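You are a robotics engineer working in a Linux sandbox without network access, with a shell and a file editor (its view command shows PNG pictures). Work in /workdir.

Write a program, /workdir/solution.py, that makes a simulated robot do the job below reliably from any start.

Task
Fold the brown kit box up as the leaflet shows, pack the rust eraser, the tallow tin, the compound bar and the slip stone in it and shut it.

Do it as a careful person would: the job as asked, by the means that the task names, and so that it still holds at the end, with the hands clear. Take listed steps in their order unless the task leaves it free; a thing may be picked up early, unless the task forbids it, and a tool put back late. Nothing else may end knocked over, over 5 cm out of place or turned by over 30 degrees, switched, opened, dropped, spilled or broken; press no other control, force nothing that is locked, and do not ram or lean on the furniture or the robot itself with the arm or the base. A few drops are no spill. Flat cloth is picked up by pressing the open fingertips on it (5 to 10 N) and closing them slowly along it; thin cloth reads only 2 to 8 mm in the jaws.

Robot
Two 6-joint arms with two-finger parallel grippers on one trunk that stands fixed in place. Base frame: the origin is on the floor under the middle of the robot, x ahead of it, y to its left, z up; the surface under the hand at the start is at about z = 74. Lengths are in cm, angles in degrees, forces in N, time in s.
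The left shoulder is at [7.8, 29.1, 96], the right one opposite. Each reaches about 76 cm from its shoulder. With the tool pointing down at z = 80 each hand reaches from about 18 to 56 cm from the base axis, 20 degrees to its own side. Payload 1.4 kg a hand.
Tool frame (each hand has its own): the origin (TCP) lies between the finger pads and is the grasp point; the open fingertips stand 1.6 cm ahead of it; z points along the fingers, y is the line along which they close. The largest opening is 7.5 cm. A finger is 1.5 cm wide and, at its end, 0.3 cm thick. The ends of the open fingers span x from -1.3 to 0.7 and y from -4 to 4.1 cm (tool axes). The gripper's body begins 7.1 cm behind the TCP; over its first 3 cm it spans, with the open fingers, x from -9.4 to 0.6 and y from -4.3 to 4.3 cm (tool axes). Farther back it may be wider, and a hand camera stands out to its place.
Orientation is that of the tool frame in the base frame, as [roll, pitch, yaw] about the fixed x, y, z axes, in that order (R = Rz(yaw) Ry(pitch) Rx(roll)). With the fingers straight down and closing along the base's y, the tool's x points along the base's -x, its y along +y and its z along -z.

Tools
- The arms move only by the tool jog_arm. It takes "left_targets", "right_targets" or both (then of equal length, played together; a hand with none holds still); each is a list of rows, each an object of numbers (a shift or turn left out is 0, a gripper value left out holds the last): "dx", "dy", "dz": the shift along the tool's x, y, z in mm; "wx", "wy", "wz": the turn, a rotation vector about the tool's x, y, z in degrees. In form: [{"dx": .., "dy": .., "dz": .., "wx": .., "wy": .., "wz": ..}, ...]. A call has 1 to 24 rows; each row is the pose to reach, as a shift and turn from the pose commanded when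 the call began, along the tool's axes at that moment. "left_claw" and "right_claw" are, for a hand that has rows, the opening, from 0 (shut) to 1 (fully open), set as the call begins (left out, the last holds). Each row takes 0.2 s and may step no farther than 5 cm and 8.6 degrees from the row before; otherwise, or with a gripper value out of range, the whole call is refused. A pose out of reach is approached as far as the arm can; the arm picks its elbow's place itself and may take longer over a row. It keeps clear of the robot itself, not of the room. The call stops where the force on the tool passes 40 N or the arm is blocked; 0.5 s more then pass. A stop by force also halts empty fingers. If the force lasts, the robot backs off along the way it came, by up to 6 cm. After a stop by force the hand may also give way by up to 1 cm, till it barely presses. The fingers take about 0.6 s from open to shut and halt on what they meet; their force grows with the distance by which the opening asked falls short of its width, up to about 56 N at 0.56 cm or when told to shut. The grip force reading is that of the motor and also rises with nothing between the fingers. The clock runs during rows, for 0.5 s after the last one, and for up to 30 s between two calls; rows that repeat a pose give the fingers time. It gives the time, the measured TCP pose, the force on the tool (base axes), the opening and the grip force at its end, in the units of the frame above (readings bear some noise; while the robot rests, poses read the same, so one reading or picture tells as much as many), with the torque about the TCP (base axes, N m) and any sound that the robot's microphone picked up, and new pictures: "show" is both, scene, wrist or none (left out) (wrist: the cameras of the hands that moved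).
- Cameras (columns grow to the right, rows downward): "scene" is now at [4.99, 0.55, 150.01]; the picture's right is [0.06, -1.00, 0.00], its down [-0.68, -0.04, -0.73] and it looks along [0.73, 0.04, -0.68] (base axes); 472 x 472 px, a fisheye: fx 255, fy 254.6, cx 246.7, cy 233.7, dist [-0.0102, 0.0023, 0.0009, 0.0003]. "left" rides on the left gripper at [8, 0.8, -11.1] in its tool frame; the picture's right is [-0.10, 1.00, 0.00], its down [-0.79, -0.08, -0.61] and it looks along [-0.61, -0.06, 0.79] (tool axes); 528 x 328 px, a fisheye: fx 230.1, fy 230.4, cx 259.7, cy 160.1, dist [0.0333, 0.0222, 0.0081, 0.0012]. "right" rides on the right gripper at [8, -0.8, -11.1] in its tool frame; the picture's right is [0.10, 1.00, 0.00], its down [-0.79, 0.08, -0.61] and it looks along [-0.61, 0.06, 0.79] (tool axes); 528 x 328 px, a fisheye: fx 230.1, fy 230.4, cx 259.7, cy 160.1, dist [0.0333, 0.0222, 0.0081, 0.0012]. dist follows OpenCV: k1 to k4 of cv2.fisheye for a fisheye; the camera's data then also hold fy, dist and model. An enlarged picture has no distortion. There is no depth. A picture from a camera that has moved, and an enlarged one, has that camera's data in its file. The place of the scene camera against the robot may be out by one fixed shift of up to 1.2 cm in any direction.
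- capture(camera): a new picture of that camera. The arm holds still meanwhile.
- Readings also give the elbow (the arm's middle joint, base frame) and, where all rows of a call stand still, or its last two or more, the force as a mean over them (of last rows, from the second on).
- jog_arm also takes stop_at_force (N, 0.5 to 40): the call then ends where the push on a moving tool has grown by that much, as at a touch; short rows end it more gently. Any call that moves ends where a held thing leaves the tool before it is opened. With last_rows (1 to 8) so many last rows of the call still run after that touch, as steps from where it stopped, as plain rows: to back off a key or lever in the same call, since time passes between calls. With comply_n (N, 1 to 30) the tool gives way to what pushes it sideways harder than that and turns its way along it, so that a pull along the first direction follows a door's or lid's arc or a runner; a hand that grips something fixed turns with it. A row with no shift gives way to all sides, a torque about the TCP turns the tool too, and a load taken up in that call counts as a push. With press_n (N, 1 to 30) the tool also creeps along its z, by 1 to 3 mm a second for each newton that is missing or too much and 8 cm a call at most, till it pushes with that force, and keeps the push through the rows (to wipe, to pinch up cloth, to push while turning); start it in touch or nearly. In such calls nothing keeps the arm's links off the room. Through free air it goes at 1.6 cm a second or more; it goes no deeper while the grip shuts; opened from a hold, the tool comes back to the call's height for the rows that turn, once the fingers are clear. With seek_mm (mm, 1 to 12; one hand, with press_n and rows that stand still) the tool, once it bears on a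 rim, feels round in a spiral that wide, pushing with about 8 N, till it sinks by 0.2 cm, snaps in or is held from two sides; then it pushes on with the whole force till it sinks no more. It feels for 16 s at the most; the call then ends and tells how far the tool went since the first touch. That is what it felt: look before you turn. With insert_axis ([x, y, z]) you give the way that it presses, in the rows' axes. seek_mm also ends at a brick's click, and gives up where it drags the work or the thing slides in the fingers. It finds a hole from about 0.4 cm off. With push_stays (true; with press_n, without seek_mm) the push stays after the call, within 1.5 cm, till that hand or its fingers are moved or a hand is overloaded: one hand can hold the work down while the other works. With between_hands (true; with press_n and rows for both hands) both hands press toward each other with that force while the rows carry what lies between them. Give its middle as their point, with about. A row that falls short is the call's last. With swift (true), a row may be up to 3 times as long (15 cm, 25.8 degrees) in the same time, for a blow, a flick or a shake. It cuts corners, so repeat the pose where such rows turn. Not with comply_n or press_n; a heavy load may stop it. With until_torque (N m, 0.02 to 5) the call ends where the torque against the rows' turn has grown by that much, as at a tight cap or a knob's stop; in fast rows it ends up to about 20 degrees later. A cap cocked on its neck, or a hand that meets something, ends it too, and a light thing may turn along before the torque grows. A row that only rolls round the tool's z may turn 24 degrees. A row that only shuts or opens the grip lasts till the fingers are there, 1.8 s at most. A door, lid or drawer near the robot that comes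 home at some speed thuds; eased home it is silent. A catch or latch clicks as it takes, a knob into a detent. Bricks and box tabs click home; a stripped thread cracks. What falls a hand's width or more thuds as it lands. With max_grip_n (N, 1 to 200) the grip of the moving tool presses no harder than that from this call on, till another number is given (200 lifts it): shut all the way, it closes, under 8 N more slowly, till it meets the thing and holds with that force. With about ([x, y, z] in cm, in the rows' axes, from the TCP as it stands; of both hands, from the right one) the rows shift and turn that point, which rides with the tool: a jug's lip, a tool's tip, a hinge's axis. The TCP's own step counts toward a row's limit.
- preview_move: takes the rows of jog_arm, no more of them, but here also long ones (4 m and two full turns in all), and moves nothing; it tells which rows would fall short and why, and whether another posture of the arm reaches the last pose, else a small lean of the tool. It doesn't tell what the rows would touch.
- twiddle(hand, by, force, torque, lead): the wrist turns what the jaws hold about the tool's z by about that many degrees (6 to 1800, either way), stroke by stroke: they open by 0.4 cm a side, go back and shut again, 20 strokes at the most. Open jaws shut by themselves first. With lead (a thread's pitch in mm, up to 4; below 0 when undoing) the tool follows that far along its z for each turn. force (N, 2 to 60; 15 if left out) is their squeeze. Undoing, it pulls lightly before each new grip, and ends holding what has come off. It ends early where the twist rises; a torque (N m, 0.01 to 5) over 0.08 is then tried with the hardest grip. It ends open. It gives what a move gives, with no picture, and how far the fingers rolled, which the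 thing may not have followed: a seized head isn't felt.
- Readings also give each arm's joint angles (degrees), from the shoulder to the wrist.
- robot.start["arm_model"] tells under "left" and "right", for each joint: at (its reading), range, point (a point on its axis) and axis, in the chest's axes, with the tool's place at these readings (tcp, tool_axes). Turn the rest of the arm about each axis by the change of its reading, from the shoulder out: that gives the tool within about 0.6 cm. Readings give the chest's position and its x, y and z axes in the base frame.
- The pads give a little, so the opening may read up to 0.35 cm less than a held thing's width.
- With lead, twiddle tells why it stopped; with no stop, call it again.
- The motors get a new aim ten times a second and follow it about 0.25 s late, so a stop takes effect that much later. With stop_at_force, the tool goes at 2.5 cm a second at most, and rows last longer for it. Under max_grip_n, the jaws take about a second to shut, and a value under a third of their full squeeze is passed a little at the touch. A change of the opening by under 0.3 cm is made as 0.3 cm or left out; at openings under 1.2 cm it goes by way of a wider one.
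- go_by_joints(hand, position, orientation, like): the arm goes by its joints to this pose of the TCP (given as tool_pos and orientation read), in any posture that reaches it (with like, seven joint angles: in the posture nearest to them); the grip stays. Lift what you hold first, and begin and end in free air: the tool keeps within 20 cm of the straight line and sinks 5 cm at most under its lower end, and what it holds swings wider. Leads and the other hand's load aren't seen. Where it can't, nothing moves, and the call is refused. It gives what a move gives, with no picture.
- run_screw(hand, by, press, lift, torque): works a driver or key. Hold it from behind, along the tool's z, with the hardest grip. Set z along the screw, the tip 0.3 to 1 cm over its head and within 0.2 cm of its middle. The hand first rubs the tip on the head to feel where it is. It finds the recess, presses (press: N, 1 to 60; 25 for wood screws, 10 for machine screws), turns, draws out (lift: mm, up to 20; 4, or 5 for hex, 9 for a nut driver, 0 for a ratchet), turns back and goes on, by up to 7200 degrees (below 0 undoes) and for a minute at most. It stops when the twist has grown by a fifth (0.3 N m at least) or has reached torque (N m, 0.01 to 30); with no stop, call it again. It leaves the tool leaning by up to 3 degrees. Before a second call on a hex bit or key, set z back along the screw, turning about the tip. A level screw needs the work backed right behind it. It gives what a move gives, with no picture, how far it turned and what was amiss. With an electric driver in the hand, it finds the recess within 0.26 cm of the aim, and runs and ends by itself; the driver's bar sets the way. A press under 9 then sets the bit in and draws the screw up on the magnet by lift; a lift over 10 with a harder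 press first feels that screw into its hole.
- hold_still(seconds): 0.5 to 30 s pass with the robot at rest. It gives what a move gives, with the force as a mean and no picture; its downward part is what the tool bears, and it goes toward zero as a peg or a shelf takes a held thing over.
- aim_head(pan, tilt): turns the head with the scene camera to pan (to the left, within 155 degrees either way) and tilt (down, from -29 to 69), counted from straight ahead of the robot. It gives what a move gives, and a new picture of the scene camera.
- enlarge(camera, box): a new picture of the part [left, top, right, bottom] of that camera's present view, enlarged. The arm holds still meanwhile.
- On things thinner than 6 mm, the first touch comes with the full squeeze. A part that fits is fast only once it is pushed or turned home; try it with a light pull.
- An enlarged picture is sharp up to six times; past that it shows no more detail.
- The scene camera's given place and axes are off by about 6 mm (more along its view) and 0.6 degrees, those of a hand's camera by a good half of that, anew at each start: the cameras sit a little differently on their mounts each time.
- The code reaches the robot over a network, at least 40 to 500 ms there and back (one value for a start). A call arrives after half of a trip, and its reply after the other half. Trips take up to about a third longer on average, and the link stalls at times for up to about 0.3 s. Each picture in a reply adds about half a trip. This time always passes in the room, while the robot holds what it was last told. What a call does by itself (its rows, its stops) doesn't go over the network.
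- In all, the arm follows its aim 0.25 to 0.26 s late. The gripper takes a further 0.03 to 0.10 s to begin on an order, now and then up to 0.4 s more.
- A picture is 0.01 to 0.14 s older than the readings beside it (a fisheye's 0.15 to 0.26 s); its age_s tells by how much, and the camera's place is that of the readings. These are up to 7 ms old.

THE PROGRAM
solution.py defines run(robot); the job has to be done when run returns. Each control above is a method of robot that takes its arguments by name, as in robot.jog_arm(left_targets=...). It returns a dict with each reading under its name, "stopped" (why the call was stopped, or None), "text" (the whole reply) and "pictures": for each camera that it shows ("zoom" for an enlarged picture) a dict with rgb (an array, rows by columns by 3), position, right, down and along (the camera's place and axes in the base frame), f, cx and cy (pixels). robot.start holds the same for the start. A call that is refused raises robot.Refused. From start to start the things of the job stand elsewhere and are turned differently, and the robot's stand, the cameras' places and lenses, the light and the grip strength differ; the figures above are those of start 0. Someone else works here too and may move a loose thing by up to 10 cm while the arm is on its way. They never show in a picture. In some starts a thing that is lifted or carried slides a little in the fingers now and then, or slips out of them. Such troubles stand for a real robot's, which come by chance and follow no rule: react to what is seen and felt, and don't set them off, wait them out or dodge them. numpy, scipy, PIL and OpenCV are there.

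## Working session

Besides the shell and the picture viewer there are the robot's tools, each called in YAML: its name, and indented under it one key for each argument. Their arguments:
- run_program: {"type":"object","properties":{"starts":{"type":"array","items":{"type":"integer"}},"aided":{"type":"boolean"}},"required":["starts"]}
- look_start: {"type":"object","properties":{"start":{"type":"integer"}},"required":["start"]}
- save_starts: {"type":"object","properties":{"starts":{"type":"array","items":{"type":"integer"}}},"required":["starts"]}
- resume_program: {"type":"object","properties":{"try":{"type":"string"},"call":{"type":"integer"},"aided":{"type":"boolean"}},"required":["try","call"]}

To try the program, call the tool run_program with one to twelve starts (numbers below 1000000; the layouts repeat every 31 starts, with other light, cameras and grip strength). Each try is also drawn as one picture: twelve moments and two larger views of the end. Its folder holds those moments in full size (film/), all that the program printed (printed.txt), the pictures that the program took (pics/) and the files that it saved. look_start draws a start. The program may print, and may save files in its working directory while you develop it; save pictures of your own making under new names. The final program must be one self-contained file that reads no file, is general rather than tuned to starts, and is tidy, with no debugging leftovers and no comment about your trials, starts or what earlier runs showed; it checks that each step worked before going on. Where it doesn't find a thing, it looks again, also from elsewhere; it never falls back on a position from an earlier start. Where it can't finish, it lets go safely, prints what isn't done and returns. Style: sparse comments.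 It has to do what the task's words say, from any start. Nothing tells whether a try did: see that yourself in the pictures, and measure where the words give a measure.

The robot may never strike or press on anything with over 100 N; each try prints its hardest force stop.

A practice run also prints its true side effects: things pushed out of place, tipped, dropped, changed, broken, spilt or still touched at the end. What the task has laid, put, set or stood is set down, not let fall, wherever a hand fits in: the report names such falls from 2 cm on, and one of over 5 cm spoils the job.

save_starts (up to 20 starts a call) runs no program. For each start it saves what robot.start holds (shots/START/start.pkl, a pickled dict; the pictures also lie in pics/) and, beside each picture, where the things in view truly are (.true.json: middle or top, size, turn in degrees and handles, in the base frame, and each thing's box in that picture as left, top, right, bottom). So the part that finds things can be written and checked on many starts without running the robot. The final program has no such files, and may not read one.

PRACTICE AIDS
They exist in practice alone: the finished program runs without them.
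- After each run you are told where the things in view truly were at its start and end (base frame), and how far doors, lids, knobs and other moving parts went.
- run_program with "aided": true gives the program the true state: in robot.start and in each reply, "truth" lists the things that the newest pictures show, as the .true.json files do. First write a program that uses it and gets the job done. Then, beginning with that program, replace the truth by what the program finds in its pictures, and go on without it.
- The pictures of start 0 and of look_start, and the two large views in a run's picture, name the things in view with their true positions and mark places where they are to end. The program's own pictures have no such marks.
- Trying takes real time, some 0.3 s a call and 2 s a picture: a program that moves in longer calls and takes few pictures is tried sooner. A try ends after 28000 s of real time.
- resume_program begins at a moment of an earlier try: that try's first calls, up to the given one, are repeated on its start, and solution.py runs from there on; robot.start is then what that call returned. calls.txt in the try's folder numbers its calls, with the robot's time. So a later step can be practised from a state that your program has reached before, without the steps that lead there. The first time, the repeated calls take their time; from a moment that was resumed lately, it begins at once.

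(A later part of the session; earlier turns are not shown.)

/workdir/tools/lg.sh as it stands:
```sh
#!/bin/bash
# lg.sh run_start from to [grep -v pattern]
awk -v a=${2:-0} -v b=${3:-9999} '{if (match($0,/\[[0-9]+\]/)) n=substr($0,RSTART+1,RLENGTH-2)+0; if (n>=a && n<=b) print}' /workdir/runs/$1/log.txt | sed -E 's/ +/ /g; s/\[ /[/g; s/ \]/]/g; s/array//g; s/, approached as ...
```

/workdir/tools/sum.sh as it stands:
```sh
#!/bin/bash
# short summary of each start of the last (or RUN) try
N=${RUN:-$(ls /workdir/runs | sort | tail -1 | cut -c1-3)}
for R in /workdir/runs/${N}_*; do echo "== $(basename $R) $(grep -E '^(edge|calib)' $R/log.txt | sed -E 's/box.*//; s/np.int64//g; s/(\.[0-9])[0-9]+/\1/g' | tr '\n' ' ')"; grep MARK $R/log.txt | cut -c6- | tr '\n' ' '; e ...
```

run_program:
  starts: [23,24,25,3,13]
  aided: true

```text
start 23: the program ran to its end; ended at 1497 s after 647 calls; force stops 0; side effects: none; picture: runs/070_start23/film.png
truly, at the start (base frame, cm): brown kit box middle [31.2, 0.9, 74.1], turned 0.0 degrees; rust eraser middle [47.7, 39.1, 75.0], turned 89.0 degrees; brown kit box inside top [31.2, 1.1, 74.3], turned 0.0 degrees; tallow tin middle [30.3, -30.5, 75.0], turned 103.0 degrees; compound bar middle [40.0, 46.4, 75.0], turned -150.0 degrees; slip stone middle [49.5, -24.9, 74.9], turned 87.0 degrees; brown kit box front wall middle [31.1, -10.5, 74.1], turned to -0.0 degrees (shut 90.0, open 0.0); brown kit box wall top middle [31.1, -13.6, 74.1], turned to -0.0 degrees (shut 90.0, open 0.0); brown kit box lid middle [31.3, 23.2, 74.1], turned to 0.0 degrees (shut 90.0, open 0.0); brown kit box inner wall middle [31.0, -16.7, 74.1], turned to -0.0 degrees (shut 90.0, open 0.0); brown kit box back wall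 middle [31.3, 12.3, 74.1], turned to -0.0 degrees (shut 90.0, open 0.0); brown kit box right lid wing middle [42.7, 23.5, 74.1], turned to 0.0 degrees (shut 90.0, open 0.0); brown kit box right front ear middle [43.5, -10.4, 74.1], turned to -0.0 degrees (shut 90.0, open 0.0); brown kit box lid flap middle [31.4, 33.7, 74.1], turned to 0.0 degrees (shut 90.0, open 0.0); brown kit box left front ear middle [18.7, -10.3, 74.1], turned to -0.0 degrees (shut 90.0, open 0.0); brown kit box left lid wing middle [20.0, 23.7, 74.1], turned to 0.0 degrees (shut 90.0, open 0.0)
truly, at the end (base frame, cm): brown kit box middle [38.0, -5.9, 74.1], turned -1.0 degrees; brown kit box wall top middle [38.0, -14.2, 79.7], turned to 80.4 degrees (shut 90.0, open 0.0); brown kit box front wall middle [38.0, -14.6, 76.9], turned to 89.6 degrees (shut 90.0, open 0.0); brown kit box inner wall middle [38.0, -13.9, 77.1], turned to 98.7 degrees (shut 90.0, open 0.0); brown kit box lid flap middle [38.0, -13.4, 76.7], turned to 85.4 degrees (shut 90.0, open 0.0); brown kit box lid middle [38.1, -5.2, 79.3], turned to 94.4 degrees (shut 90.0, open 0.0); brown kit box left side middle [28.4, -5.8, 76.9], turned to 89.7 degrees (shut 90.0, open 0.0); brown kit box left lid wing middle [29.2, -5.4, 77.2], turned to 99.3 degrees (shut 90.0, open 0.0); brown kit box left back ear middle [31.4, 2.5, 76.9], turned to 89.5 degrees (shut 90.0, open 0.0); brown kit box right lid wing middle [46.9, -5.6, 77.2], turned to 99.2 degrees (shut 90.0, open 0.0); brown kit box right side middle [47.7, -6.0, 76.9], turned to 89.7 degrees (shut 90.0, open 0.0); brown kit box back wall middle [38.1, 2.9, 76.9], turned to 87.9 degrees (shut 90.0, open 0.0)
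truly, parts that move: brown kit box front wall turns from 90 (shut) to 0 (open) degrees: -0 at the start, -0 to 91 on the way, 89.6 at the end; brown kit box wall top turns from 90 (shut) to 0 (open) degrees: -0 at the start, -0 to 97 on the way, 80.4 at the end; brown kit box lid turns from 90 (shut) to 0 (open) degrees: 0 at the start, -0.7 to 94.5 on the way, 94.4 at the end; brown kit box inner wall turns from 90 (shut) to 0 (open) degrees: -0 at the start, -0 to 111.3 on the way, 98.7 at the end; brown kit box back wall turns from 90 (shut) to 0 (open) degrees: -0 at the start, -2.9 to 90.5 on the way, 87.9 at the end; brown kit box right lid wing turns from 90 (shut) to 0 (open) degrees: 0 at the start, 0 to 172 on the way, 99.2 at the end; brown kit box right front ear turns from 90 (shut) to 0 (open) degrees: -0 at the start, -22 to 165.4 on the way, 89.6 at the end; brown kit box lid flap turns from 90 (shut) to 0 (open) degrees: 0 at the start, 0 to 113.6 on the way, 85.4 at the end

start 24: the program ran to its end; ended at 1413 s after 571 calls; force stops 0; side effects: none; picture: runs/070_start24/film.png
truly, at the start (base frame, cm): brown kit box middle [54.5, -6.9, 74.1], turned 35.0 degrees; rust eraser middle [56.6, 38.8, 75.0], turned 177.0 degrees; brown kit box inside top [54.4, -6.8, 74.3], turned 35.0 degrees; tallow tin middle [43.2, -37.4, 75.0], turned 18.0 degrees; compound bar middle [49.8, 49.7, 75.0], turned 130.0 degrees; slip stone middle [53.9, -31.9, 74.9], turned -163.0 degrees; brown kit box lid flap middle [35.9, 20.0, 74.1], turned to 0.0 degrees (shut 90.0, open 0.0); brown kit box lid middle [41.8, 11.5, 74.1], turned to -0.0 degrees (shut 90.0, open 0.0); brown kit box left lid wing middle [32.3, 5.3, 74.1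], turned to 0.0 degrees (shut 90.0, open 0.0); brown kit box right lid wing middle [51.0, 18.2, 74.1], turned to 0.0 degrees (shut 90.0, open 0.0); brown kit box left back ear middle [37.9, -4.7, 74.1], turned to 0.0 degrees (shut 90.0, open 0.0); brown kit box left side middle [44.3, -14.0, 74.1], turned to 0.0 degrees (shut 90.0, open 0.0); brown kit box back wall middle [48.0, 2.5, 74.1], turned to -0.0 degrees (shut 90.0, open 0.0); brown kit box left front ear middle [50.8, -23.2, 74.1], turned to -0.0 degrees (shut 90.0, open 0.0); brown kit box right back ear middle [58.3, 9.4, 74.1], turned to 0.0 degrees (shut 90.0, open 0.0); brown kit box front wall middle [61.0, -16.3, 74.1], turned to -0.0 degrees (shut 90.0, open 0.0)
truly, at the end (base frame, cm): brown kit box middle [43.4, -6.1, 74.1], turned -10.0 degrees; brown kit box wall top middle [41.9, -14.3, 79.7], turned to 79.8 degrees (shut 90.0, open 0.0); brown kit box front wall middle [41.8, -14.7, 76.9], turned to 89.6 degrees (shut 90.0, open 0.0); brown kit box inner wall middle [41.9, -14.0, 77.1], turned to 99.4 degrees (shut 90.0, open 0.0); brown kit box lid flap middle [42.0, -13.5, 76.8], turned to 85.7 degrees (shut 90.0, open 0.0); brown kit box lid middle [43.5, -5.4, 79.4], turned to 94.1 degrees (shut 90.0, open 0.0); brown kit box left side middle [33.9, -4.4, 76.9], turned to 89.7 degrees (shut 90.0, open 0.0); brown kit box left lid wing middle [34.5, -4.1, 77.2], turned to 93.2 degrees (shut 90.0, open 0.0); brown kit box left back ear middle [38.3, 3.3, 76.9], turned to 90.3 degrees (shut 90.0, open 0.0); brown kit box back wall middle [45.0, 2.5, 76.9], turned to 87.9 degrees (shut 90.0, open 0.0); brown kit box right lid wing middle [52.3, -7.3, 77.2], turned to 96.6 degrees (shut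 90.0, open 0.0); brown kit box right side middle [52.9, -7.9, 76.9], turned to 89.7 degrees (shut 90.0, open 0.0)
truly, parts that move: brown kit box lid flap turns from 90 (shut) to 0 (open) degrees: 0 at the start, 0 to 119.9 on the way, 85.7 at the end; brown kit box lid turns from 90 (shut) to 0 (open) degrees: -0 at the start, -0.7 to 94.1 on the way, 94.1 at the end; brown kit box left lid wing turns from 90 (shut) to 0 (open) degrees: 0 at the start, -2.5 to 161.8 on the way, 93.2 at the end; brown kit box right lid wing turns from 90 (shut) to 0 (open) degrees: 0 at the start, 0 to 167.6 on the way, 96.6 at the end; brown kit box left back ear turns from 90 (shut) to 0 (open) degrees: 0 at the start, -19.8 to 167.4 on the way, 90.3 at the end; brown kit box left side turns from 90 (shut) to 0 (open) degrees: 0 at the start, -2.5 to 143.4 on the way, 89.7 at the end; brown kit box back wall turns from 90 (shut) to 0 (open) degrees: -0 at the start, -7.7 to 90.5 on the way, 87.9 at the end; brown kit box left front ear turns from 90 (shut) to 0 (open) degrees: -0 at the start, -19.9 to 168.3 on the way, 89.6 at the end

start 25: the program ran to its end; ended at 1269 s after 632 calls; force stops 2, the hardest at 43 N; side effects: none; picture: runs/070_start25/film.png
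truly, at the start (base frame, cm): brown kit box middle [33.9, -11.9, 74.1], turned -4.0 degrees; rust eraser middle [28.8, 32.3, 75.0], turned -171.0 degrees; brown kit box inside top [33.9, -11.7, 74.3], turned -4.0 degrees; tallow tin middle [36.3, -45.4, 75.0], turned 103.0 degrees; compound bar middle [40.2, 27.5, 75.0], turned 61.0 degrees; slip stone middle [51.4, -51.2, 74.9], turned 0.0 degrees; brown kit box lid middle [35.6, 10.4, 74.1], turned to 0.0 degrees (shut 90.0, open 0.0); brown kit box wall top middle [32.8, -26.3, 74.1], turned to -0.0 degrees (shut 90.0, open 0.0); brown kit box front wall middle [33.0, -23.3, 74.1], turned to -0.0 degrees (shut 90.0, open 0.0); brown kit box inner wall middle [32.5, -29.4, 74.1], turned to -0.0 degrees (shut 90.0, open 0.0); brown kit box back wall middle [34.7, -0.5, 74.1], turned to -0.0 degrees (shut 90.0, open 0.0); brown kit box left lid wing middle [24.3, 11.6, 74.1], turned to 0.0 degrees (shut 90.0, open 0.0); brown kit box left front ear middle [20.6, -22.1, 74.1], turned to -0.0 degrees (shut 90.0, open 0.0); brown kit box left back ear middle [22.4, 0.3, 74.1], turned to 0.0 degrees (shut 90.0, open 0.0); brown kit box lid flap middle [36.4, 20.8, 74.1], turned to 0.0 degrees (shut 90.0, open 0.0); brown kit box right lid wing middle [46.9, 9.9, 74.1], turned to 0.0 degrees (shut 90.0, open 0.0)
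truly, at the end (base frame, cm): brown kit box middle [40.7, -5.6, 74.1], turned 1.0 degrees; brown kit box wall top middle [40.8, -14.0, 79.7], turned to 79.7 degrees (shut 90.0, open 0.0); brown kit box front wall middle [40.9, -14.3, 76.9], turned to 89.6 degrees (shut 90.0, open 0.0); brown kit box inner wall middle [40.8, -13.6, 77.1], turned to 99.5 degrees (shut 90.0, open 0.0); brown kit box lid flap middle [40.8, -13.1, 76.7], turned to 85.4 degrees (shut 90.0, open 0.0); post cap middle [42.1, 60.0, 74.8], turned -90.0 degrees; light puck middle [48.5, 60.0, 75.4], turned -90.0 degrees; brown kit box left side middle [31.0, -5.8, 76.9], turned to 89.7 degrees (shut 90.0, open 0.0); brown kit box left lid wing middle [31.7, -5.3, 77.2], turned to 96.6 degrees (shut 90.0, open 0.0); brown kit box lid middle [40.7, -4.9, 79.3], turned to 94.4 degrees (shut 90.0, open 0.0); brown kit box left back ear middle [33.8, 2.6, 76.9], turned to 89.8 degrees (shut 90.0, open 0.0); brown kit box back wall middle [40.6, 3.1, 76.9], turned to 87.9 degrees (shut 90.0, open 0.0); walnut rail middle [29.7, 72.0, 74.6], turned -90.0 degrees; walnut rail middle [25.0, 72.0, 74.6], turned -90.0 degrees; boxwood rail middle [34.4, 72.0, 74.6], turned -90.0 degrees; brown kit box right lid wing middle [49.6, -5.0, 77.2], turned to 97.9 degrees (shut 90.0, open 0.0)
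truly, parts that move: brown kit box lid turns from 90 (shut) to 0 (open) degrees: 0 at the start, -0.7 to 94.4 on the way, 94.4 at the end; brown kit box wall top turns from 90 (shut) to 0 (open) degrees: -0 at the start, -0 to 91.6 on the way, 79.7 at the end; brown kit box front wall turns from 90 (shut) to 0 (open) degrees: -0 at the start, -0 to 91.1 on the way, 89.6 at the end; brown kit box inner wall turns from 90 (shut) to 0 (open) degrees: -0 at the start, -0 to 109.4 on the way, 99.5 at the end; brown kit box back wall turns from 90 (shut) to 0 (open) degrees: -0 at the start, -4.2 to 90.5 on the way, 87.9 at the end; brown kit box left lid wing turns from 90 (shut) to 0 (open) degrees: 0 at the start, 0 to 170 on the way, 96.6 at the end; brown kit box left front ear turns from 90 (shut) to 0 (open) degrees: -0 at the start, -70.7 to 168.1 on the way, 89.6 at the end; brown kit box left back ear turns from 90 (shut) to 0 (open) degrees: 0 at the start, -70.7 to 166.1 on the way, 89.8 at the end

start 3: the program ran to its end; ended at 1418 s after 687 calls; force stops 3, the hardest at 40 N; side effects: none; picture: runs/070_start3/film.png
truly, at the start (base frame, cm): brown kit box middle [44.8, 2.4, 74.2], turned 168.0 degrees; rust eraser middle [45.0, 41.0, 75.0], turned 38.0 degrees; brown kit box inside top [44.8, 2.2, 74.3], turned 168.0 degrees; tallow tin middle [37.8, -39.7, 75.0], turned 72.0 degrees; compound bar middle [36.4, 33.2, 75.0], turned 56.0 degrees; slip stone middle [49.9, -38.8, 74.9], turned 93.0 degrees; brown kit box right lid wing middle [29.1, -17.5, 74.2], turned to -0.0 degrees (shut 90.0, open 0.0); brown kit box right back ear middle [30.4, -6.1, 74.2], turned to -0.0 degrees (shut 90.0, open 0.0); brown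 kit box lid middle [40.3, -19.5, 74.2], turned to 0.1 degrees (shut 90.0, open 0.0); brown kit box back wall middle [42.5, -8.8, 74.2], turned to -0.1 degrees (shut 90.0, open 0.0); brown kit box right front ear middle [35.0, 16.0, 74.2], turned to 0.0 degrees (shut 90.0, open 0.0); brown kit box right side middle [32.7, 4.9, 74.2], turned to -0.0 degrees (shut 90.0, open 0.0); brown kit box lid flap middle [38.2, -29.7, 74.1], turned to -0.0 degrees (shut 90.0, open 0.0); brown kit box left lid wing middle [51.3, -22.1, 74.2], turned to -0.0 degrees (shut 90.0, open 0.0); brown kit box front wall middle [47.2, 13.6, 74.2], turned to 0.0 degrees (shut 90.0, open 0.0); brown kit box left back ear middle [54.7, -11.1, 74.2], turned to -0.0 degrees (shut 90.0, open 0.0)
truly, at the end (base frame, cm): brown kit box middle [40.7, 6.0, 74.1], turned -179.0 degrees; brown kit box wall top middle [40.6, 14.4, 79.7], turned to 80.3 degrees (shut 90.0, open 0.0); brown kit box right front ear middle [33.8, 14.2, 76.9], turned to 89.6 degrees (shut 90.0, open 0.0); brown kit box front wall middle [40.6, 14.7, 76.9], turned to 89.6 degrees (shut 90.0, open 0.0); brown kit box inner wall middle [40.6, 14.0, 77.1], turned to 98.8 degrees (shut 90.0, open 0.0); brown kit box lid flap middle [40.6, 13.5, 76.7], turned to 85.4 degrees (shut 90.0, open 0.0); brown kit box right side middle [31.0, 5.9, 76.9], turned to 89.7 degrees (shut 90.0, open 0.0); brown kit box right lid wing middle [31.8, 5.4, 77.2], turned to 96.4 degrees (shut 90.0, open 0.0); brown kit box lid middle [40.7, 5.3, 79.3], turned to 94.4 degrees (shut 90.0, open 0.0); brown kit box right back ear middle [34.1, -2.4, 76.9], turned to 89.5 degrees (shut 90.0, open 0.0); brown kit box back wall middle [40.8, -2.8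, 76.9], turned to 87.9 degrees (shut 90.0, open 0.0); post cap middle [41.9, 70.0, 74.8], turned -90.0 degrees; brown kit box left lid wing middle [49.6, 5.7, 77.2], turned to 98.5 degrees (shut 90.0, open 0.0); brown kit box left side middle [50.4, 6.2, 76.9], turned to 89.7 degrees (shut 90.0, open 0.0); post cap middle [47.1, 70.0, 74.8], turned -90.0 degrees
truly, parts that move: brown kit box right lid wing turns from 90 (shut) to 0 (open) degrees: -0 at the start, -0 to 169.3 on the way, 96.4 at the end; brown kit box right back ear turns from 90 (shut) to 0 (open) degrees: -0 at the start, -30.1 to 167.2 on the way, 89.5 at the end; brown kit box lid turns from 90 (shut) to 0 (open) degrees: 0.1 at the start, -0.8 to 94.5 on the way, 94.4 at the end; brown kit box back wall turns from 90 (shut) to 0 (open) degrees: -0.1 at the start, -4.4 to 90.5 on the way, 87.9 at the end; brown kit box right front ear turns from 90 (shut) to 0 (open) degrees: 0 at the start, -30.2 to 167.5 on the way, 89.6 at the end; brown kit box right side turns from 90 (shut) to 0 (open) degrees: -0 at the start, -0.1 to 147.4 on the way, 89.7 at the end; brown kit box lid flap turns from 90 (shut) to 0 (open) degrees: -0 at the start, -0.1 to 116.2 on the way, 85.4 at the end; brown kit box left lid wing turns from 90 (shut) to 0 (open) degrees: -0 at the start, -0 to 172 on the way, 98.5 at the end

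start 13: the program ran to its end; ended at 1285 s after 667 calls; force stops 4, the hardest at 40 N; side effects: none; picture: runs/070_start13/film.png
truly, at the start (base frame, cm): brown kit box middle [50.7, -5.5, 74.1], turned 37.0 degrees; rust eraser middle [70.8, 36.3, 75.0], turned -75.0 degrees; brown kit box inside top [50.6, -5.4, 74.3], turned 37.0 degrees; tallow tin middle [41.0, -49.2, 75.0], turned 79.0 degrees; compound bar middle [45.0, 32.5, 75.0], turned -118.0 degrees; slip stone middle [56.4, -40.4, 74.9], turned 26.0 degrees; brown kit box left lid wing middle [28.0, 5.8, 74.1], turned to 0.0 degrees (shut 90.0, open 0.0); brown kit box lid middle [37.3, 12.3, 74.1], turned to -0.0 degrees (shut 90.0, open 0.0); brown kit box lid flap middle [31.0, 20.7, 74.1], turned to 0.0 degrees (shut 90.0, open 0.0); brown kit box back wall middle [43.9, 3.6, 74.1], turned to -0.0 degrees (shut 90.0, open 0.0); brown kit box left back ear middle [34.1, -4.0, 74.1], turned to 0.0 degrees (shut 90.0, open 0.0); brown kit box right lid wing middle [46.2, 19.4, 74.1], turned to 0.0 degrees (shut 90.0, open 0.0); brown kit box right back ear middle [53.9, 11.0, 74.1], turned to 0.0 degrees (shut 90.0, open 0.0); brown kit box left side middle [40.8, -13.0, 74.1], turned to 0.0 degrees (shut 90.0, open 0.0); brown kit box left front ear middle [47.6, -22.0, 74.1], turned to -0.0 degrees (shut 90.0, open 0.0); brown kit box right side middle [60.7, 2.0, 74.1], turned to 0.0 degrees (shut 90.0, open 0.0)
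truly, at the end (base frame, cm): brown kit box middle [41.2, -5.5, 74.1], turned -4.0 degrees; brown kit box wall top middle [40.6, -13.9, 79.7], turned to 81.4 degrees (shut 90.0, open 0.0); brown kit box front wall middle [40.6, -14.2, 76.9], turned to 89.6 degrees (shut 90.0, open 0.0); brown kit box inner wall middle [40.7, -13.5, 77.0], turned to 97.7 degrees (shut 90.0, open 0.0); brown kit box lid flap middle [40.7, -13.0, 76.7], turned to 85.4 degrees (shut 90.0, open 0.0); brown kit box left side middle [31.5, -4.9, 76.9], turned to 89.7 degrees (shut 90.0, open 0.0); post cap middle [41.5, 65.0, 74.8], turned -90.0 degrees; brown kit box left lid wing middle [32.3, -4.5, 77.2], turned to 96.3 degrees (shut 90.0, open 0.0); brown kit box lid middle [41.2, -4.8, 79.3], turned to 94.4 degrees (shut 90.0, open 0.0); post cap middle [46.7, 65.0, 74.8], turned -90.0 degrees; brown kit box left back ear middle [35.0, 3.2, 76.9], turned to 89.9 degrees (shut 90.0, open 0.0); brown kit box back wall middle [41.7, 3.2, 76.9], turned to 87.9 degrees (shut 90.0, open 0.0); brown kit box right lid wing middle [50.1, -5.7, 77.2], turned to 97.4 degrees (shut 90.0, open 0.0); brown kit box right side middle [50.8, -6.1, 76.9], turned to 89.7 degrees (shut 90.0, open 0.0); post cap middle [51.9, 65.0, 74.8], turned -90.0 degrees
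truly, parts that move: brown kit box left lid wing turns from 90 (shut) to 0 (open) degrees: 0 at the start, -3.2 to 170.7 on the way, 96.3 at the end; brown kit box lid turns from 90 (shut) to 0 (open) degrees: -0 at the start, -0.7 to 94.4 on the way, 94.4 at the end; brown kit box lid flap turns from 90 (shut) to 0 (open) degrees: 0 at the start, 0 to 118.7 on the way, 85.4 at the end; brown kit box back wall turns from 90 (shut) to 0 (open) degrees: -0 at the start, -2.8 to 90.4 on the way, 87.9 at the end; brown kit box left back ear turns from 90 (shut) to 0 (open) degrees: 0 at the start, -25 to 167.5 on the way, 89.9 at the end; brown kit box right lid wing turns from 90 (shut) to 0 (open) degrees: 0 at the start, 0 to 172 on the way, 97.4 at the end; brown kit box right back ear turns from 90 (shut) to 0 (open) degrees: 0 at the start, -28.1 to 165.3 on the way, 89.4 at the end; brown kit box left side turns from 90 (shut) to 0 (open) degrees: 0 at the start, -2.5 to 145.3 on the way, 89.7 at the end
```

```bash
cd /workdir; tools/sum.sh 12; for s in 23 24 25 3 13; do grep -E "^ +eraser" runs/070_start$s/log.txt | tail -1 | sed -E 's/ +/ /g'; done
```

```text
== 070_start13 edge 32.5 leaflet 79.5  calibration [(6), (7)] 
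ready 39 far 126 sides 151 ears 256 prefront 276 front 428 creased 475 back 494 flap 569 raised 583 packed 637 
  [285] stopped in row 7 (right hand): the force on the tool passed its limit at 40 N (the reading
  [326] stopped in row 9 (right hand): the force on the tool passed its limit at 40 N (the reading
  [327] stopped in row 5 (right hand): the force on the tool passed its limit at 40 N (the reading
  [368] stopped in row 9 (right hand): the force on the tool passed its limit at 40 N (the reading
  [408] stopped in row 2 (right hand): the held thing left the tool; the commanded pose is now the
  SOUND 420 click, click
The box is folded, packed and shut.
== 070_start23 edge 19.0 leaflet 54.5  calibration [(7), (6)] 
ready 39 far 105 sides 170 ears 267 prefront 281 front 324 creased 455 back 474 flap 548 raised 562 packed 617 
  [174]  right: row 15 (row 15: the arm would meet the robot's body; short by 2.1 cm and 0.0 degrees)
  SOUND 316 click, click
The box is folded, packed and shut.
== 070_start24 edge 37.5 leaflet 78.0  calibration [(7), (6)] 
ready 28 far 108 sides 144 ears 255 prefront 278 front 321 creased 355 back 374 flap 472 raised 486 packed 541 
  SOUND 313 click, click
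The box is folded, packed and shut.
== 070_start25 edge 19.5 leaflet 58.0  calibration [(7), (6)] 
ready 39 far 106 sides 158 ears 271 prefront 294 front 375 creased 423 back 442 flap 517 raised 531 packed 602 
  [233]  left: row 14 (row 14: the arm would meet the robot's body; short by 1.0 cm and 0.0 degrees)
  [243] stopped in row 2 (left hand): the force on the tool passed its limit at 43 N (the readings
  [303] stopped in row 6 (right hand): the force on the tool passed its limit at 40 N (the reading
  SOUND 367 click, click
  [579] stopped in row 4 (right hand): the held thing left the tool; the commanded pose is now the
The box is folded, packed and shut.
== 070_start3 edge 23.5 leaflet 64.5  calibration [(7), (6)] 
ready 17 far 82 sides 126 ears 216 prefront 230 front 415 creased 493 back 512 flap 586 raised 600 packed 657 
  [239] stopped in row 6 (left hand): the force on the tool passed its limit at 40 N (the readings
  [285] stopped in row 5 (left hand): the force on the tool passed its limit at 40 N (the readings
  [336] stopped in row 7 (left hand): the force on the tool passed its limit at 40 N (the readings
  [402] stopped in row 5 (left hand): the held thing left the tool; the commanded pose is now the 
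  SOUND 407 click, click
The box is folded, packed and shut.
 eraser [3.5 3.4 1.3] 1 tin [ 3.6 -3. 1.3] -78 bar [-4.4 3.5 1.3] 0 stone [-4.2 -3.1 1.2] 1
 eraser [3.4 3.2 1.3] 3 tin [ 3.9 -2.9 1.3] 31 bar [-4.2 3.1 1.3] 1 stone [-4. -3.3 1.2] -1
 eraser [3.4 3.6 1.3] 0 tin [ 3.4 -3.1 1.3] -49 bar [-4.2 3.4 1.3] 0 stone [-4.6 -3.1 1.2] 0
 eraser [ 3.4 -2.8 1.3] -2 tin [3.5 3.6 1.3] -81 bar [-4.1 -2.9 1.3] -1 stone [-4.3 3.5 1.2] -1
 eraser [3.2 3.1 1.3] 1 tin [ 3.8 -3.3 1.3] -71 bar [-4.3 3.3 1.3] 0 stone [-4.1 -3.2 1.2] 0
```

View /workdir/runs/070_start23/film.png

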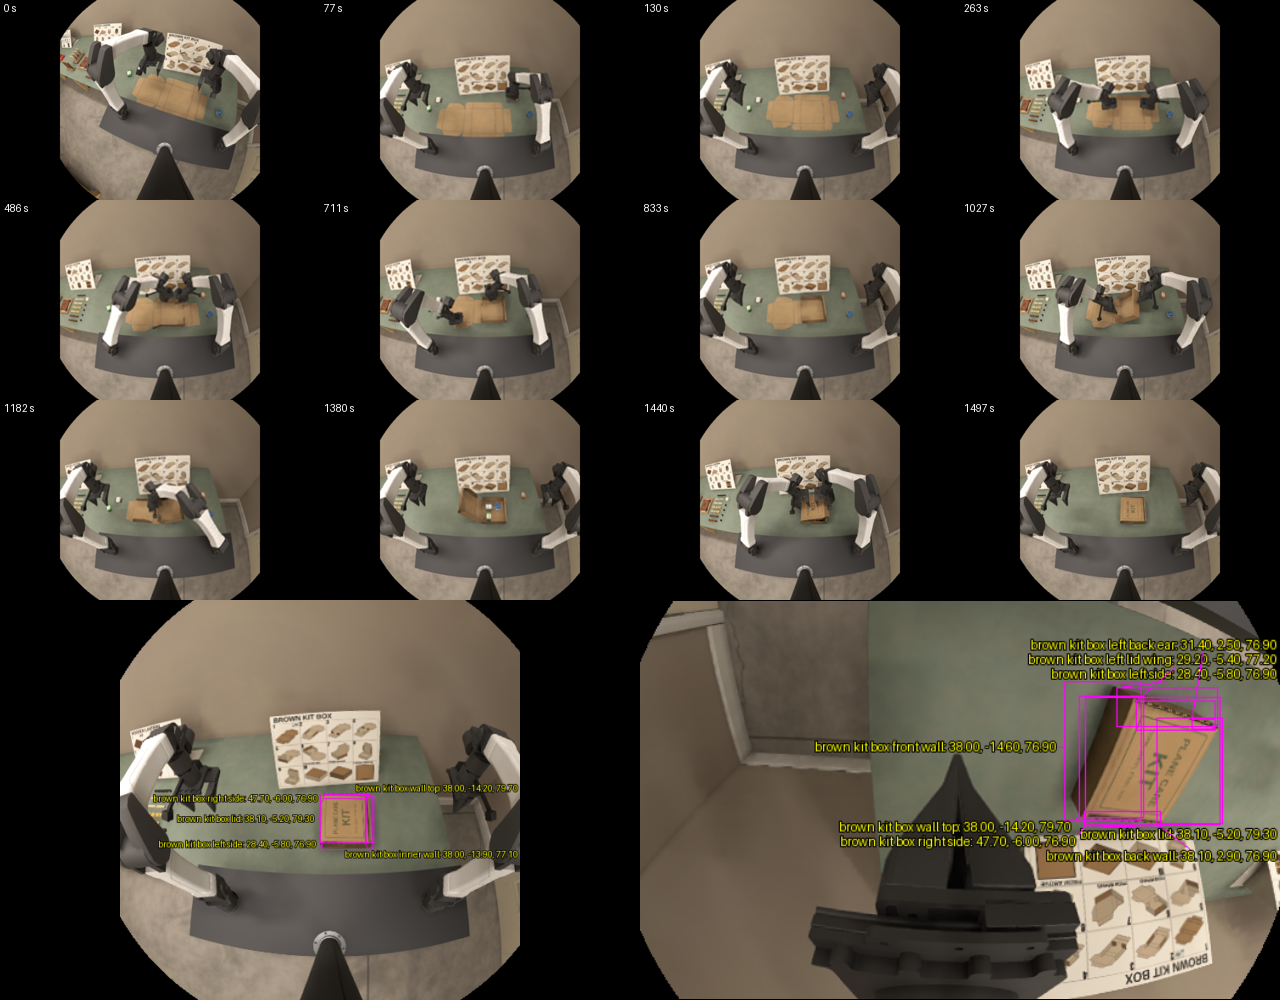

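```bash
cd /workdir; tools/lg.sh 070_start13 276 345 | head -44; echo; tools/lg.sh 070_start25 294 335 | head -24
```

```text
[276] look (43.1 -6.0 -0) q=0.99 front=7: front 8, back 0 | 43.0 -5.6 1 
MARK prefront 276
[279] hold l at [-0.3 3.3 0.8] off [-0.3 -0.1 -0.2] F [-0.1 -2.5 -14.9] w 0.0
 [285] stopped in row 7 (right hand): the force on the tool passed its limit at 40 N (the reading
[286] up: inner 2, top 2, front 33 | 43.0 -5.6 1 
[286] up r at [0.5 -17.2 4.4] off [0 0 -0] F [-0 0 -0] w 7.49
[292] rolled: top 3, front 78, inner 3 | 42.7 -2.8 0 
[292] rolled r at [-0.6 -8.9 3.1] off [-0.6 -2.4 -2.7] F [-0.6 0.8 -2] w 7.49
[294] rolled: | 42.8 -2.8 0 
[294] rolled r at [-1 -9.3 2.2] off [-1 -3.5 -2.8] F [-0.4 0.8 -2] w 7.49
[296] rolled: front 85 | 42.8 -2.8 0 
[296] rolled r at [-1 -9 1.3] off [-1 -3.6 -2.5] F [-0.6 0.8 -2.3] w 7.49
[298] rolled: | 42.8 -2.7 0 
[298] rolled r at [-1 -9.2 0.8] off [-1 -3.1 -2.2] F [-0.4 0.7 -2] w 7.49
[301] shut: front 88, top 4, inner 3 | 42.8 -2.7 0 
[301] shut r at [-0.6 -9.8 0.2] off [0 -0.5 -0.7] F [-0.2 0.5 0.2] w 0.0
[306] released: inner 1, front 49, top 1 | 42.8 -2.2 0 
[310] look (42.9 -2.6 -1) q=0.96 front=50: | 42.8 -2.2 0 
[316] look (42.9 -5.2 -0) q=0.98 : front 47 | 42.8 -4.7 1 
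[322] look (42.9 -5.5 -0) q=0.99 : | 42.8 -5.1 1 
[325] hold l at [-0.4 3.1 0.7] off [-0.2 -0 -0.2] F [0 -2.8 -14.8] w 0.0
 [326] stopped in row 9 (right hand): the force on the tool passed its limit at 40 N (the reading
 [327] stopped in row 5 (right hand): the force on the tool passed its limit at 40 N (the reading
[328] up: | 42.8 -5.1 1 
[328] up r at [0.7 -19.2 4.2] off [0 0 0] F [0 -0 0] w 7.49
[334] rolled: | 42.7 3.8 2 
[334] rolled r at [-0.7 -8.6 3.1] off [-0.7 -2.1 -2.7] F [-0.6 0.1 -2] w 7.49
[336] rolled: front 43, top 0 | 42.6 4.5 2 
[336] rolled r at [-0.9 -9 2.3] off [-0.9 -3.3 -2.7] F [-0.9 0.3 -2.4] w 7.49
[338] rolled: front 39, top 0, inner 0 | 42.5 5.9 3 
[338] rolled r at [-0.9 -8.7 1.4] off [-0.9 -3.3 -2.5] F [-0.9 0.3 -2.6] w 7.49
[340] rolled: front 36 | 42.5 6.3 3 
[340] rolled r at [-0.8 -8.9 0.8] off [-0.8 -2.8 -2.1] F [-0.5 0.1 -2.3] w 7.49
[343] shut: front 40 | 42.6 6.7 3 
[343] shut r at [-0.4 -9.1 0.4] off [-0.2 -0.2 -0.7] F [-0.1 -0 0.2] w 0.0

[294] look (40.2 -6.3 1) q=0.99 front=8: front 9 | 40.3 -6.0 2 
MARK prefront 294
[297] hold l at [-0.3 3.2 0.7] off [-0.2 -0 -0.2] F [-0.1 -2.7 -14.7] w 0.0
 [303] stopped in row 6 (right hand): the force on the tool passed its limit at 40 N (the reading
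[304] up: inner 1, top 1, front 32 | 40.4 -6.1 2 
[304] up r at [0.6 -18.9 4.2] off [-0 -0 -0] F [-0 -0 0] w 7.49
[310] rolled: inner 7, top 7, front 57 | 39.9 -0.3 2 
[310] rolled r at [0.1 -8.8 4.6] off [0.1 -2.3 -1.2] F [-0.9 2.4 -8.5] w 7.46
[312] rolled: top 4, inner 4, front 65 | 39.9 -0.3 2 
[312] rolled r at [-1.1 -9 2.2] off [-1.1 -3.2 -2.8] F [-0.1 0.2 -1] w 7.49
[314] rolled: front 68 | 39.9 -0.3 2 
[314] rolled r at [-1 -8.9 1.5] off [-1 -3.5 -2.4] F [-0.4 0.7 -2.1] w 7.49
[316] rolled: top 3, inner 3 | 39.9 -0.3 2 
[316] rolled r at [-1 -9.1 0.9] off [-1 -3 -2] F [-0.3 0.6 -1.9] w 7.49
[319] shut: top 6, inner 5 | 39.9 0.1 4 
[319] shut r at [0.1 -9.3 1.2] off [0.1 -0.3 -0.1] F [-0 0.4 -2.1] w 0.0
[324] released: front 40, ear-- 88, top 1, inner 1 | 39.9 0.4 5 
[328] look (39.8 0.2 4) q=0.99 front=40: | 39.9 0.4 5 
```

```bash
cd /workdir; tools/lg.sh 070_start13 356 428 'look|\] up:|stopped|shut|pinch|released|SOUND|regain:|pressed' | head -34; echo; tools/lg.sh 070_start25 222 271 'look|stopped|clamp|swept|pinched' | head -24
```

```text
[358] look (42.8 -4.1 1) q=0.95 : front 45 | 42.7 -3.6 1 
[364] look (42.7 -5.5 0) q=0.97 : | 42.6 -5.1 1 
 [368] stopped in row 9 (right hand): the force on the tool passed its limit at 40 N (the reading
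[370] up: top 2, inner 2, front 90 | 42.7 -5.0 1 
[385] shut: top 84, inner 3, front 74, side- 87, side+ 88 | 42.7 -4.2 1 
[385] shut r at [-0 -8 6] off [0.1 -0.4 0.6] F [-0.3 0.6 -6.1] w 0.0
[390] released: ear-- 92, ear+- 91, front 52, inner 2, top 54 | 42.7 -4.2 1 
[393] look (42.8 -4.7 0) q=0.97 front=54: | 42.7 -4.2 1 
[399] regain: top 61, front 79 | 42.7 -4.2 1 
[401] regain: top 67, inner 2, front 84 | 42.7 -4.2 1 
[403] regain: top 86, front 90, inner 7, ear-- 96, ear+- 93 | 42.7 -4.2 1 
[405] regain: top 98, inner 21, ear-- 92, ear+- 91, side- 91, side+ 90 | 42.7 -4.2 1 
[407] regain: inner 45 | 42.7 -4.2 1 
 [408] stopped in row 2 (right hand): the held thing left the tool; the commanded pose is now the
[410] shut: inner 78, top 87, ear-- 90, side- 89 | 42.8 -4.2 1 tilt 1
[410] shut r at [0.1 -7.6 2.9] off [0.1 -0.1 0.1] F [-0.2 -0.2 -3.9] w 1.68
[412] shut: inner 81, top 85 | 42.8 -4.2 1 tilt 1
[412] shut r at [0.1 -7.6 2.9] off [0 -0 0] F [-0.2 -0.3 -3.6] w 1.64
[415] shut: inner 108, top 72 | 43.0 -3.9 1 
[415] shut r at [0.3 -7.7 1.6] off [0.1 0.1 0] F [-0.2 -0.2 -3.1] w 0.86
[417] pinched: inner 107, top 73 | 43.0 -3.9 1 
[417] pinch r at [0.2 -7.8 1.2] off [-0.1 -0 -0.4] F [-0.3 -0.2 -25.5] w 0.86
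[419] pinched: inner 104, top 76 | 43.0 -3.9 1 
[419] pinch r at [0.2 -7.8 1.1] off [0 0 -0] F [0.1 -0 -25.7] w 0.9
 SOUND 420 click, click
[421] pinched: inner 99, top 81 | 43.0 -3.9 1 
[421] pinch r at [0.3 -7.8 1.1] off [0 -0 -0] F [-0 0 -22] w 0.9
[425] released: inner 98 | 43.0 -3.9 1 
[428] look (43.1 -4.4 0) q=0.97 front=90: | 43.0 -3.9 1 

[222] swept: ear++ 156 | 39.2 -5.8 3 
[222] swept l at [7.9 5.1 3.4] off [1.1 -0.6 0.9] F [0.9 -1.8 -1.4] w 5.66
[224] pinched: ear++ 166 | 39.2 -5.8 3 
[224] pinched l at [9.1 5.4 3.2] off [0.1 0.4 0.4] F [0.4 -1.1 -2.1] w 1.18
[229] look (39.0 -6.0 2) q=0.97 ear++=96: | 39.2 -5.8 3 
[232] clamp r at [-10 -3.7 1.3] off [-0.1 -0.2 0.3] F [1.3 2.9 -20] w 0.22
 [243] stopped in row 2 (left hand): the force on the tool passed its limit at 43 N (the readings
[247] swept: ear-+ -24, ear++ 91 | 39.6 -6.4 0 
[247] swept l at [-7.6 2.9 4.1] off [-0.9 -2.8 1.6] F [-0 -1.8 -4.1] w 5.66
[249] pinched: | 39.5 -6.3 0 
[249] pinched l at [-9 4.4 3.5] off [0.1 -0.6 0.7] F [0.3 -0.6 -3.5] w 1.18
[254] look (39.3 -6.5 -1) q=0.97 ear-+=4: | 39.5 -6.3 0 
[257] clamp r at [-9.9 -4.1 1.3] off [-0.1 -0.3 0.3] F [1.3 3.4 -20.8] w 0.22
[264] swept: ear-+ 133 | 39.4 -6.5 -2 
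[264] swept l at [-6.1 5.1 3.7] off [0.3 -1.1 1.2] F [0 -2.2 -5.2] w 5.7
[266] pinched: ear-+ 166 | 39.5 -6.6 -2 
[266] pinched l at [-9.2 5 3.6] off [-0.2 -0 0.8] F [0.7 -2 -6.1] w 1.22
[271] look (39.3 -6.7 -3) q=0.99 ear-+=92: ear-- 86 | 39.5 -6.5 -2 
```

```bash
cd /workdir; for s in 23 24 25 3 13; do echo == $s; a=$(grep 'MARK ready' runs/070_start$s/log.txt | cut -d' ' -f3); b=$(grep 'MARK sides' runs/070_start$s/log.txt | cut -d' ' -f3); tools/lg.sh 070_start$s $a $b 'over|side[+-]=' | sed -E 's/ \|.*//; s/look \(([0-9.]+)[^)]*\) q=[0-9.]+/x=\1/; s/ off .* F / F/; s/ w [0-9.]+//' | tr '\n' ';' | cut -c1-900; echo; done
```

```text
== 23
[67] x=38.4 side+=6:;[100] over: side+ 143, ear+- -18, ear++ -18;[100] over r at [5.9 -3.2 2.6] F[-5.6 -0.1 -12.9];[105] x=35.8 side+=89: ear+- -9;[134] x=38.5 side-=14: side- 14, back 0;[165] over: side- 148, ear-- -33, ear-+ -33;[165] over r at [-6.3 -3.5 2.8] F[6.8 1.3 -16.7];[170] x=39.3 side-=87: ear-- -22, side- 90;

== 24
[78] x=41.3 side+=12: wing+ 1, side- 1, back 0;[103] over: side+ 144, ear++ -21, ear+- -21;[103] over r at [6.4 -3.9 2.5] F[-5.5 1 -13.8];[108] x=41.4 side+=90: ear+- -12;[139] over: side- 143, ear-- -18, ear-+ -18;[139] over r at [-5.9 -3.6 2.9] F[4.4 1.4 -12];[144] x=44.4 side-=85: ear-- -8, side- 86, ear-+ -8;

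== 25
[70] x=40.8 side+=8: lid 0, back 0;[101] over: side+ 142, ear+- -16, ear++ -16;[101] over r at [6.5 -3.6 2.9] F[-5 1.1 -11.3];[106] x=39.5 side+=88: ear+- -8;[129] x=40.4 side-=13: wing- 1, back 0;[153] over: side- 152, ear-- -46, ear-+ -46;[153] over r at [-6.1 -3.6 2.7] F[6.3 0.7 -15.2];[158] x=40.5 side-=92: ear-- -39, side- 94;

== 3
[52] x=42.3 side+=7: lid 0, side- 1, wing+ 1, back 0;[77] over: side+ 144, ear+- -21, ear++ -21;[77] over l at [6.3 -3.7 2.7] F[-5.9 1 -13.4];[82] x=42.3 side+=90: ear+- -13;[96] x=42.2 side-=10: side- 13, back 0;[121] over: side- 147, ear-- -28, ear-+ -28;[121] over l at [-6.8 -3.1 2.6] F[6.2 -0.6 -14.2];[126] x=42.2 side-=86: ear-- -15, side- 88;

== 13
[83] x=41.0 side+=4: wing+ 1, side- 1, back 0;[96] x=41.1 side+=7: wing+ 1, side- 1, back 0;[121] over: side+ 145, ear+- -22, ear++ -22;[121] over r at [5.8 -3.9 2.4] F[-5.4 1.1 -14.8];[126] x=40.9 side+=88: ear+- -13;[146] over: side- 144, ear-- -22, ear-+ -22;[146] over r at [-5.7 -3.6 3.1] F[4.1 2 -13.3];[151] x=41.3 side-=86: ear-- -11, side- 86;
```

```bash
cd /workdir; f(){ tools/lg.sh $1 $2 $3 "$4" | sed -E 's/ \|.*tilt/ TILT/; s/ \|.*//; s/look \(([0-9.]+)[^)]*\) q=[0-9.]+/x=\1/; s/ off .* F / F/' | tr '\n' ';' | cut -c1-1700; echo; echo; }; f 070_start23 324 455 'look|tilt:|hold'; f 070_start3 415 493 'look|tilt:|hold'; f 070_start24 374 472 'look|over|lift:| in '; f 070_start23 105 170 'look|tilt:'
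```

```text
[324] x=38.4 front=90:;[327] hold l at [-11.2 24.2 0.6] F[-0.1 -0 -14] w 0.0;[331] tilt: wing- 35, lid 2, back -3 TILT 36;[338] x=38.7 wing-=4: wing- 10, lid 0, back 0;[341] hold l at [-10.9 24.2 0.7] F[-0.3 -0.1 -14.6] w 0.0;[345] tilt: wing- 36, lid 2, back -3 TILT 37;[352] x=38.7 wing-=6: wing- 10, lid 0, back 0;[358] x=38.7 :;[365] x=38.7 :;[371] x=38.7 :;[380] x=38.6 :;[387] x=38.6 :;[395] x=38.5 :;[398] hold l at [10.2 24.4 0.6] F[-0.1 -0.4 -14.5] w 0.0;[402] tilt: wing+ 35, lid 3, back -2 TILT 36;[409] x=37.9 wing+=16: lid 0, wing+ 12, back 0;[412] hold l at [-0.3 32.3 0.6] F[-0.2 -0.2 -14.2] w 0.0;[416] tilt: flap 28, lid 3 TILT 30;[423] x=36.9 flap=5: flap 7, lid 0;[426] hold l at [-0.3 32.3 0.6] F[-0.2 -0.5 -14.6] w 0.0;[430] tilt: flap 32, lid 3, back -2 TILT 33;[437] x=36.0 flap=6: flap 9, lid 0, back 0;[446] x=37.6 :;[455] x=37.8 :;


[415] x=42.0 front=90:;[418] hold r at [-11.2 24.7 0.6] F[0 -0.5 -14.4] w 0.0;[422] tilt: wing- 36 TILT 37;[429] x=42.7 wing-=9: wing- 12;[437] x=42.6 :;[445] x=42.6 :;[452] x=42.6 :;[458] x=42.6 :;[465] x=42.6 :;[468] hold r at [10.2 24.5 0.5] F[-0.3 -0.4 -14.5] w 0.0;[472] tilt: wing+ 34, lid 4, back -4 TILT 34;[479] x=42.2 wing+=15: lid 0, wing+ 11, back 0;[482] hold r at [-0.5 32.6 0.5] F[0.1 -0.6 -14.3] w 0.0;[486] tilt: flap 31, lid 4 TILT 34;[493] x=41.5 flap=9: flap 9, lid 0;


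[374] x=44.0 back=27: wing+ 12, back 27;[381] in l at [13.9 25.1 0.7] F[-5.6 -0.5 -2.9] w 7.5;[383] lift: wing+ 63 TILT 27;[389] over: wing+ 167 TILT 27;[389] over l at [5.7 25.2 1.6] F[-2.8 -0.4 -3.1] w 7.5;[398] x=44.1 wing+=93: wing+ 98, back 29;[405] in l at [-13.6 25 -0.4] F[3.1 -0.1 -0.6] w 7.5;[407] lift: wing- 39 TILT 28;[418] over: wing- 80 TILT 28;[418] over l at [-7.8 25.7 0.6] F[3.8 -0.4 -3.9] w 7.5;[427] x=43.5 wing-=48: wing- 47;[434] in l at [-10.7 25 0.2] F[0.5 -0.4 -1.6] w 7.5;[442] over: wing- 162 TILT 28;[442] over l at [-5.3 24.8 1.7] F[0.1 -0.1 -5.9] w 7.5;[451] x=43.1 wing-=93: wing- 94;[458] in l at [-0 34.6 0.3] F[-0.8 -3.8 -3.5] w 7.5;[460] lift: flap 70 TILT 27;[463] over: flap 120 TILT 27;[463] over l at [-0.2 28.5 3.7] F[-0.7 -3.9 -2.3] w 7.5;[472] x=43.1 flap=66: flap 67;


[105] x=35.8 side+=89: ear+- -9;[111] x=38.5 :;[120] x=39.1 :;[127] tilt: side+ 86, side- 38, back 12, ear++ -9 TILT 39;[134] x=38.5 side-=14: side- 14, back 0;[140] x=39.2 :;[170] x=39.3 side-=87: ear-- -22, side- 90;
```

```bash
cd /workdir; tools/lg.sh 070_start23 352 396 look; tools/lg.sh 070_start3 429 466 look;  tools/lg.sh 070_start24 398 420
```

```text
[352] look (38.7 -6.1 4) q=0.99 wing-=6: wing- 10, lid 0, back 0 | 39.0 -5.9 4 
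[358] look (38.7 -6.1 4) q=0.99 : | 39.0 -5.9 4 
[365] look (38.7 -6.1 4) q=0.99 : | 39.0 -5.9 4 
[371] look (38.7 -6.1 4) q=0.99 : | 39.0 -5.9 4 
[380] look (38.6 -6.1 4) q=0.99 : | 38.9 -5.9 4 
[387] look (38.6 -6.1 3) q=0.99 : | 38.9 -5.9 4 
[395] look (38.5 -6.1 3) q=0.99 : | 38.8 -5.9 4 
[429] look (42.7 5.6 -3) q=0.99 wing-=9: wing- 12 | 41.7 6.0 177 
[437] look (42.6 5.6 -3) q=0.99 : | 41.7 6.1 177 
[445] look (42.6 5.7 -3) q=0.99 : | 41.6 6.1 177 
[452] look (42.6 5.7 -3) q=0.99 : | 41.6 6.1 177 
[458] look (42.6 5.7 -3) q=0.99 : | 41.6 6.1 177 
[465] look (42.6 5.7 -2) q=0.99 : | 41.6 6.1 177 
[398] look (44.1 -6.7 -4) q=0.99 wing+=93: wing+ 98, back 29 | 44.2 -7.0 -4 
[401] hold r at [2.9 18 0.5] off [-0.3 -0.2 -0.3] F [-2.2 0.1 -11.3] w 0.0
[402] lid held: | 44.3 -5.9 -4 tilt 28
[404] down l at [-15.1 24.9 -0.2] off [-0.1 -0.1 0.1] F [-0.3 -0.5 -1.9] w 7.5
[405] in l at [-13.6 25 -0.4] off [-0 -0 0] F [3.1 -0.1 -0.6] w 7.5
[407] lift: wing- 39 | 44.0 -6.0 -9 tilt 28
[407] 60 l at [-11.2 25.6 3] off [0.1 0.6 -0.3] F [3.9 -1.3 3.1] w 7.5
[418] over: wing- 80 | 44.0 -6.0 -9 tilt 28
[418] over l at [-7.8 25.7 0.6] off [-1.8 0.7 -1.1] F [3.8 -0.4 -3.9] w 7.5
```

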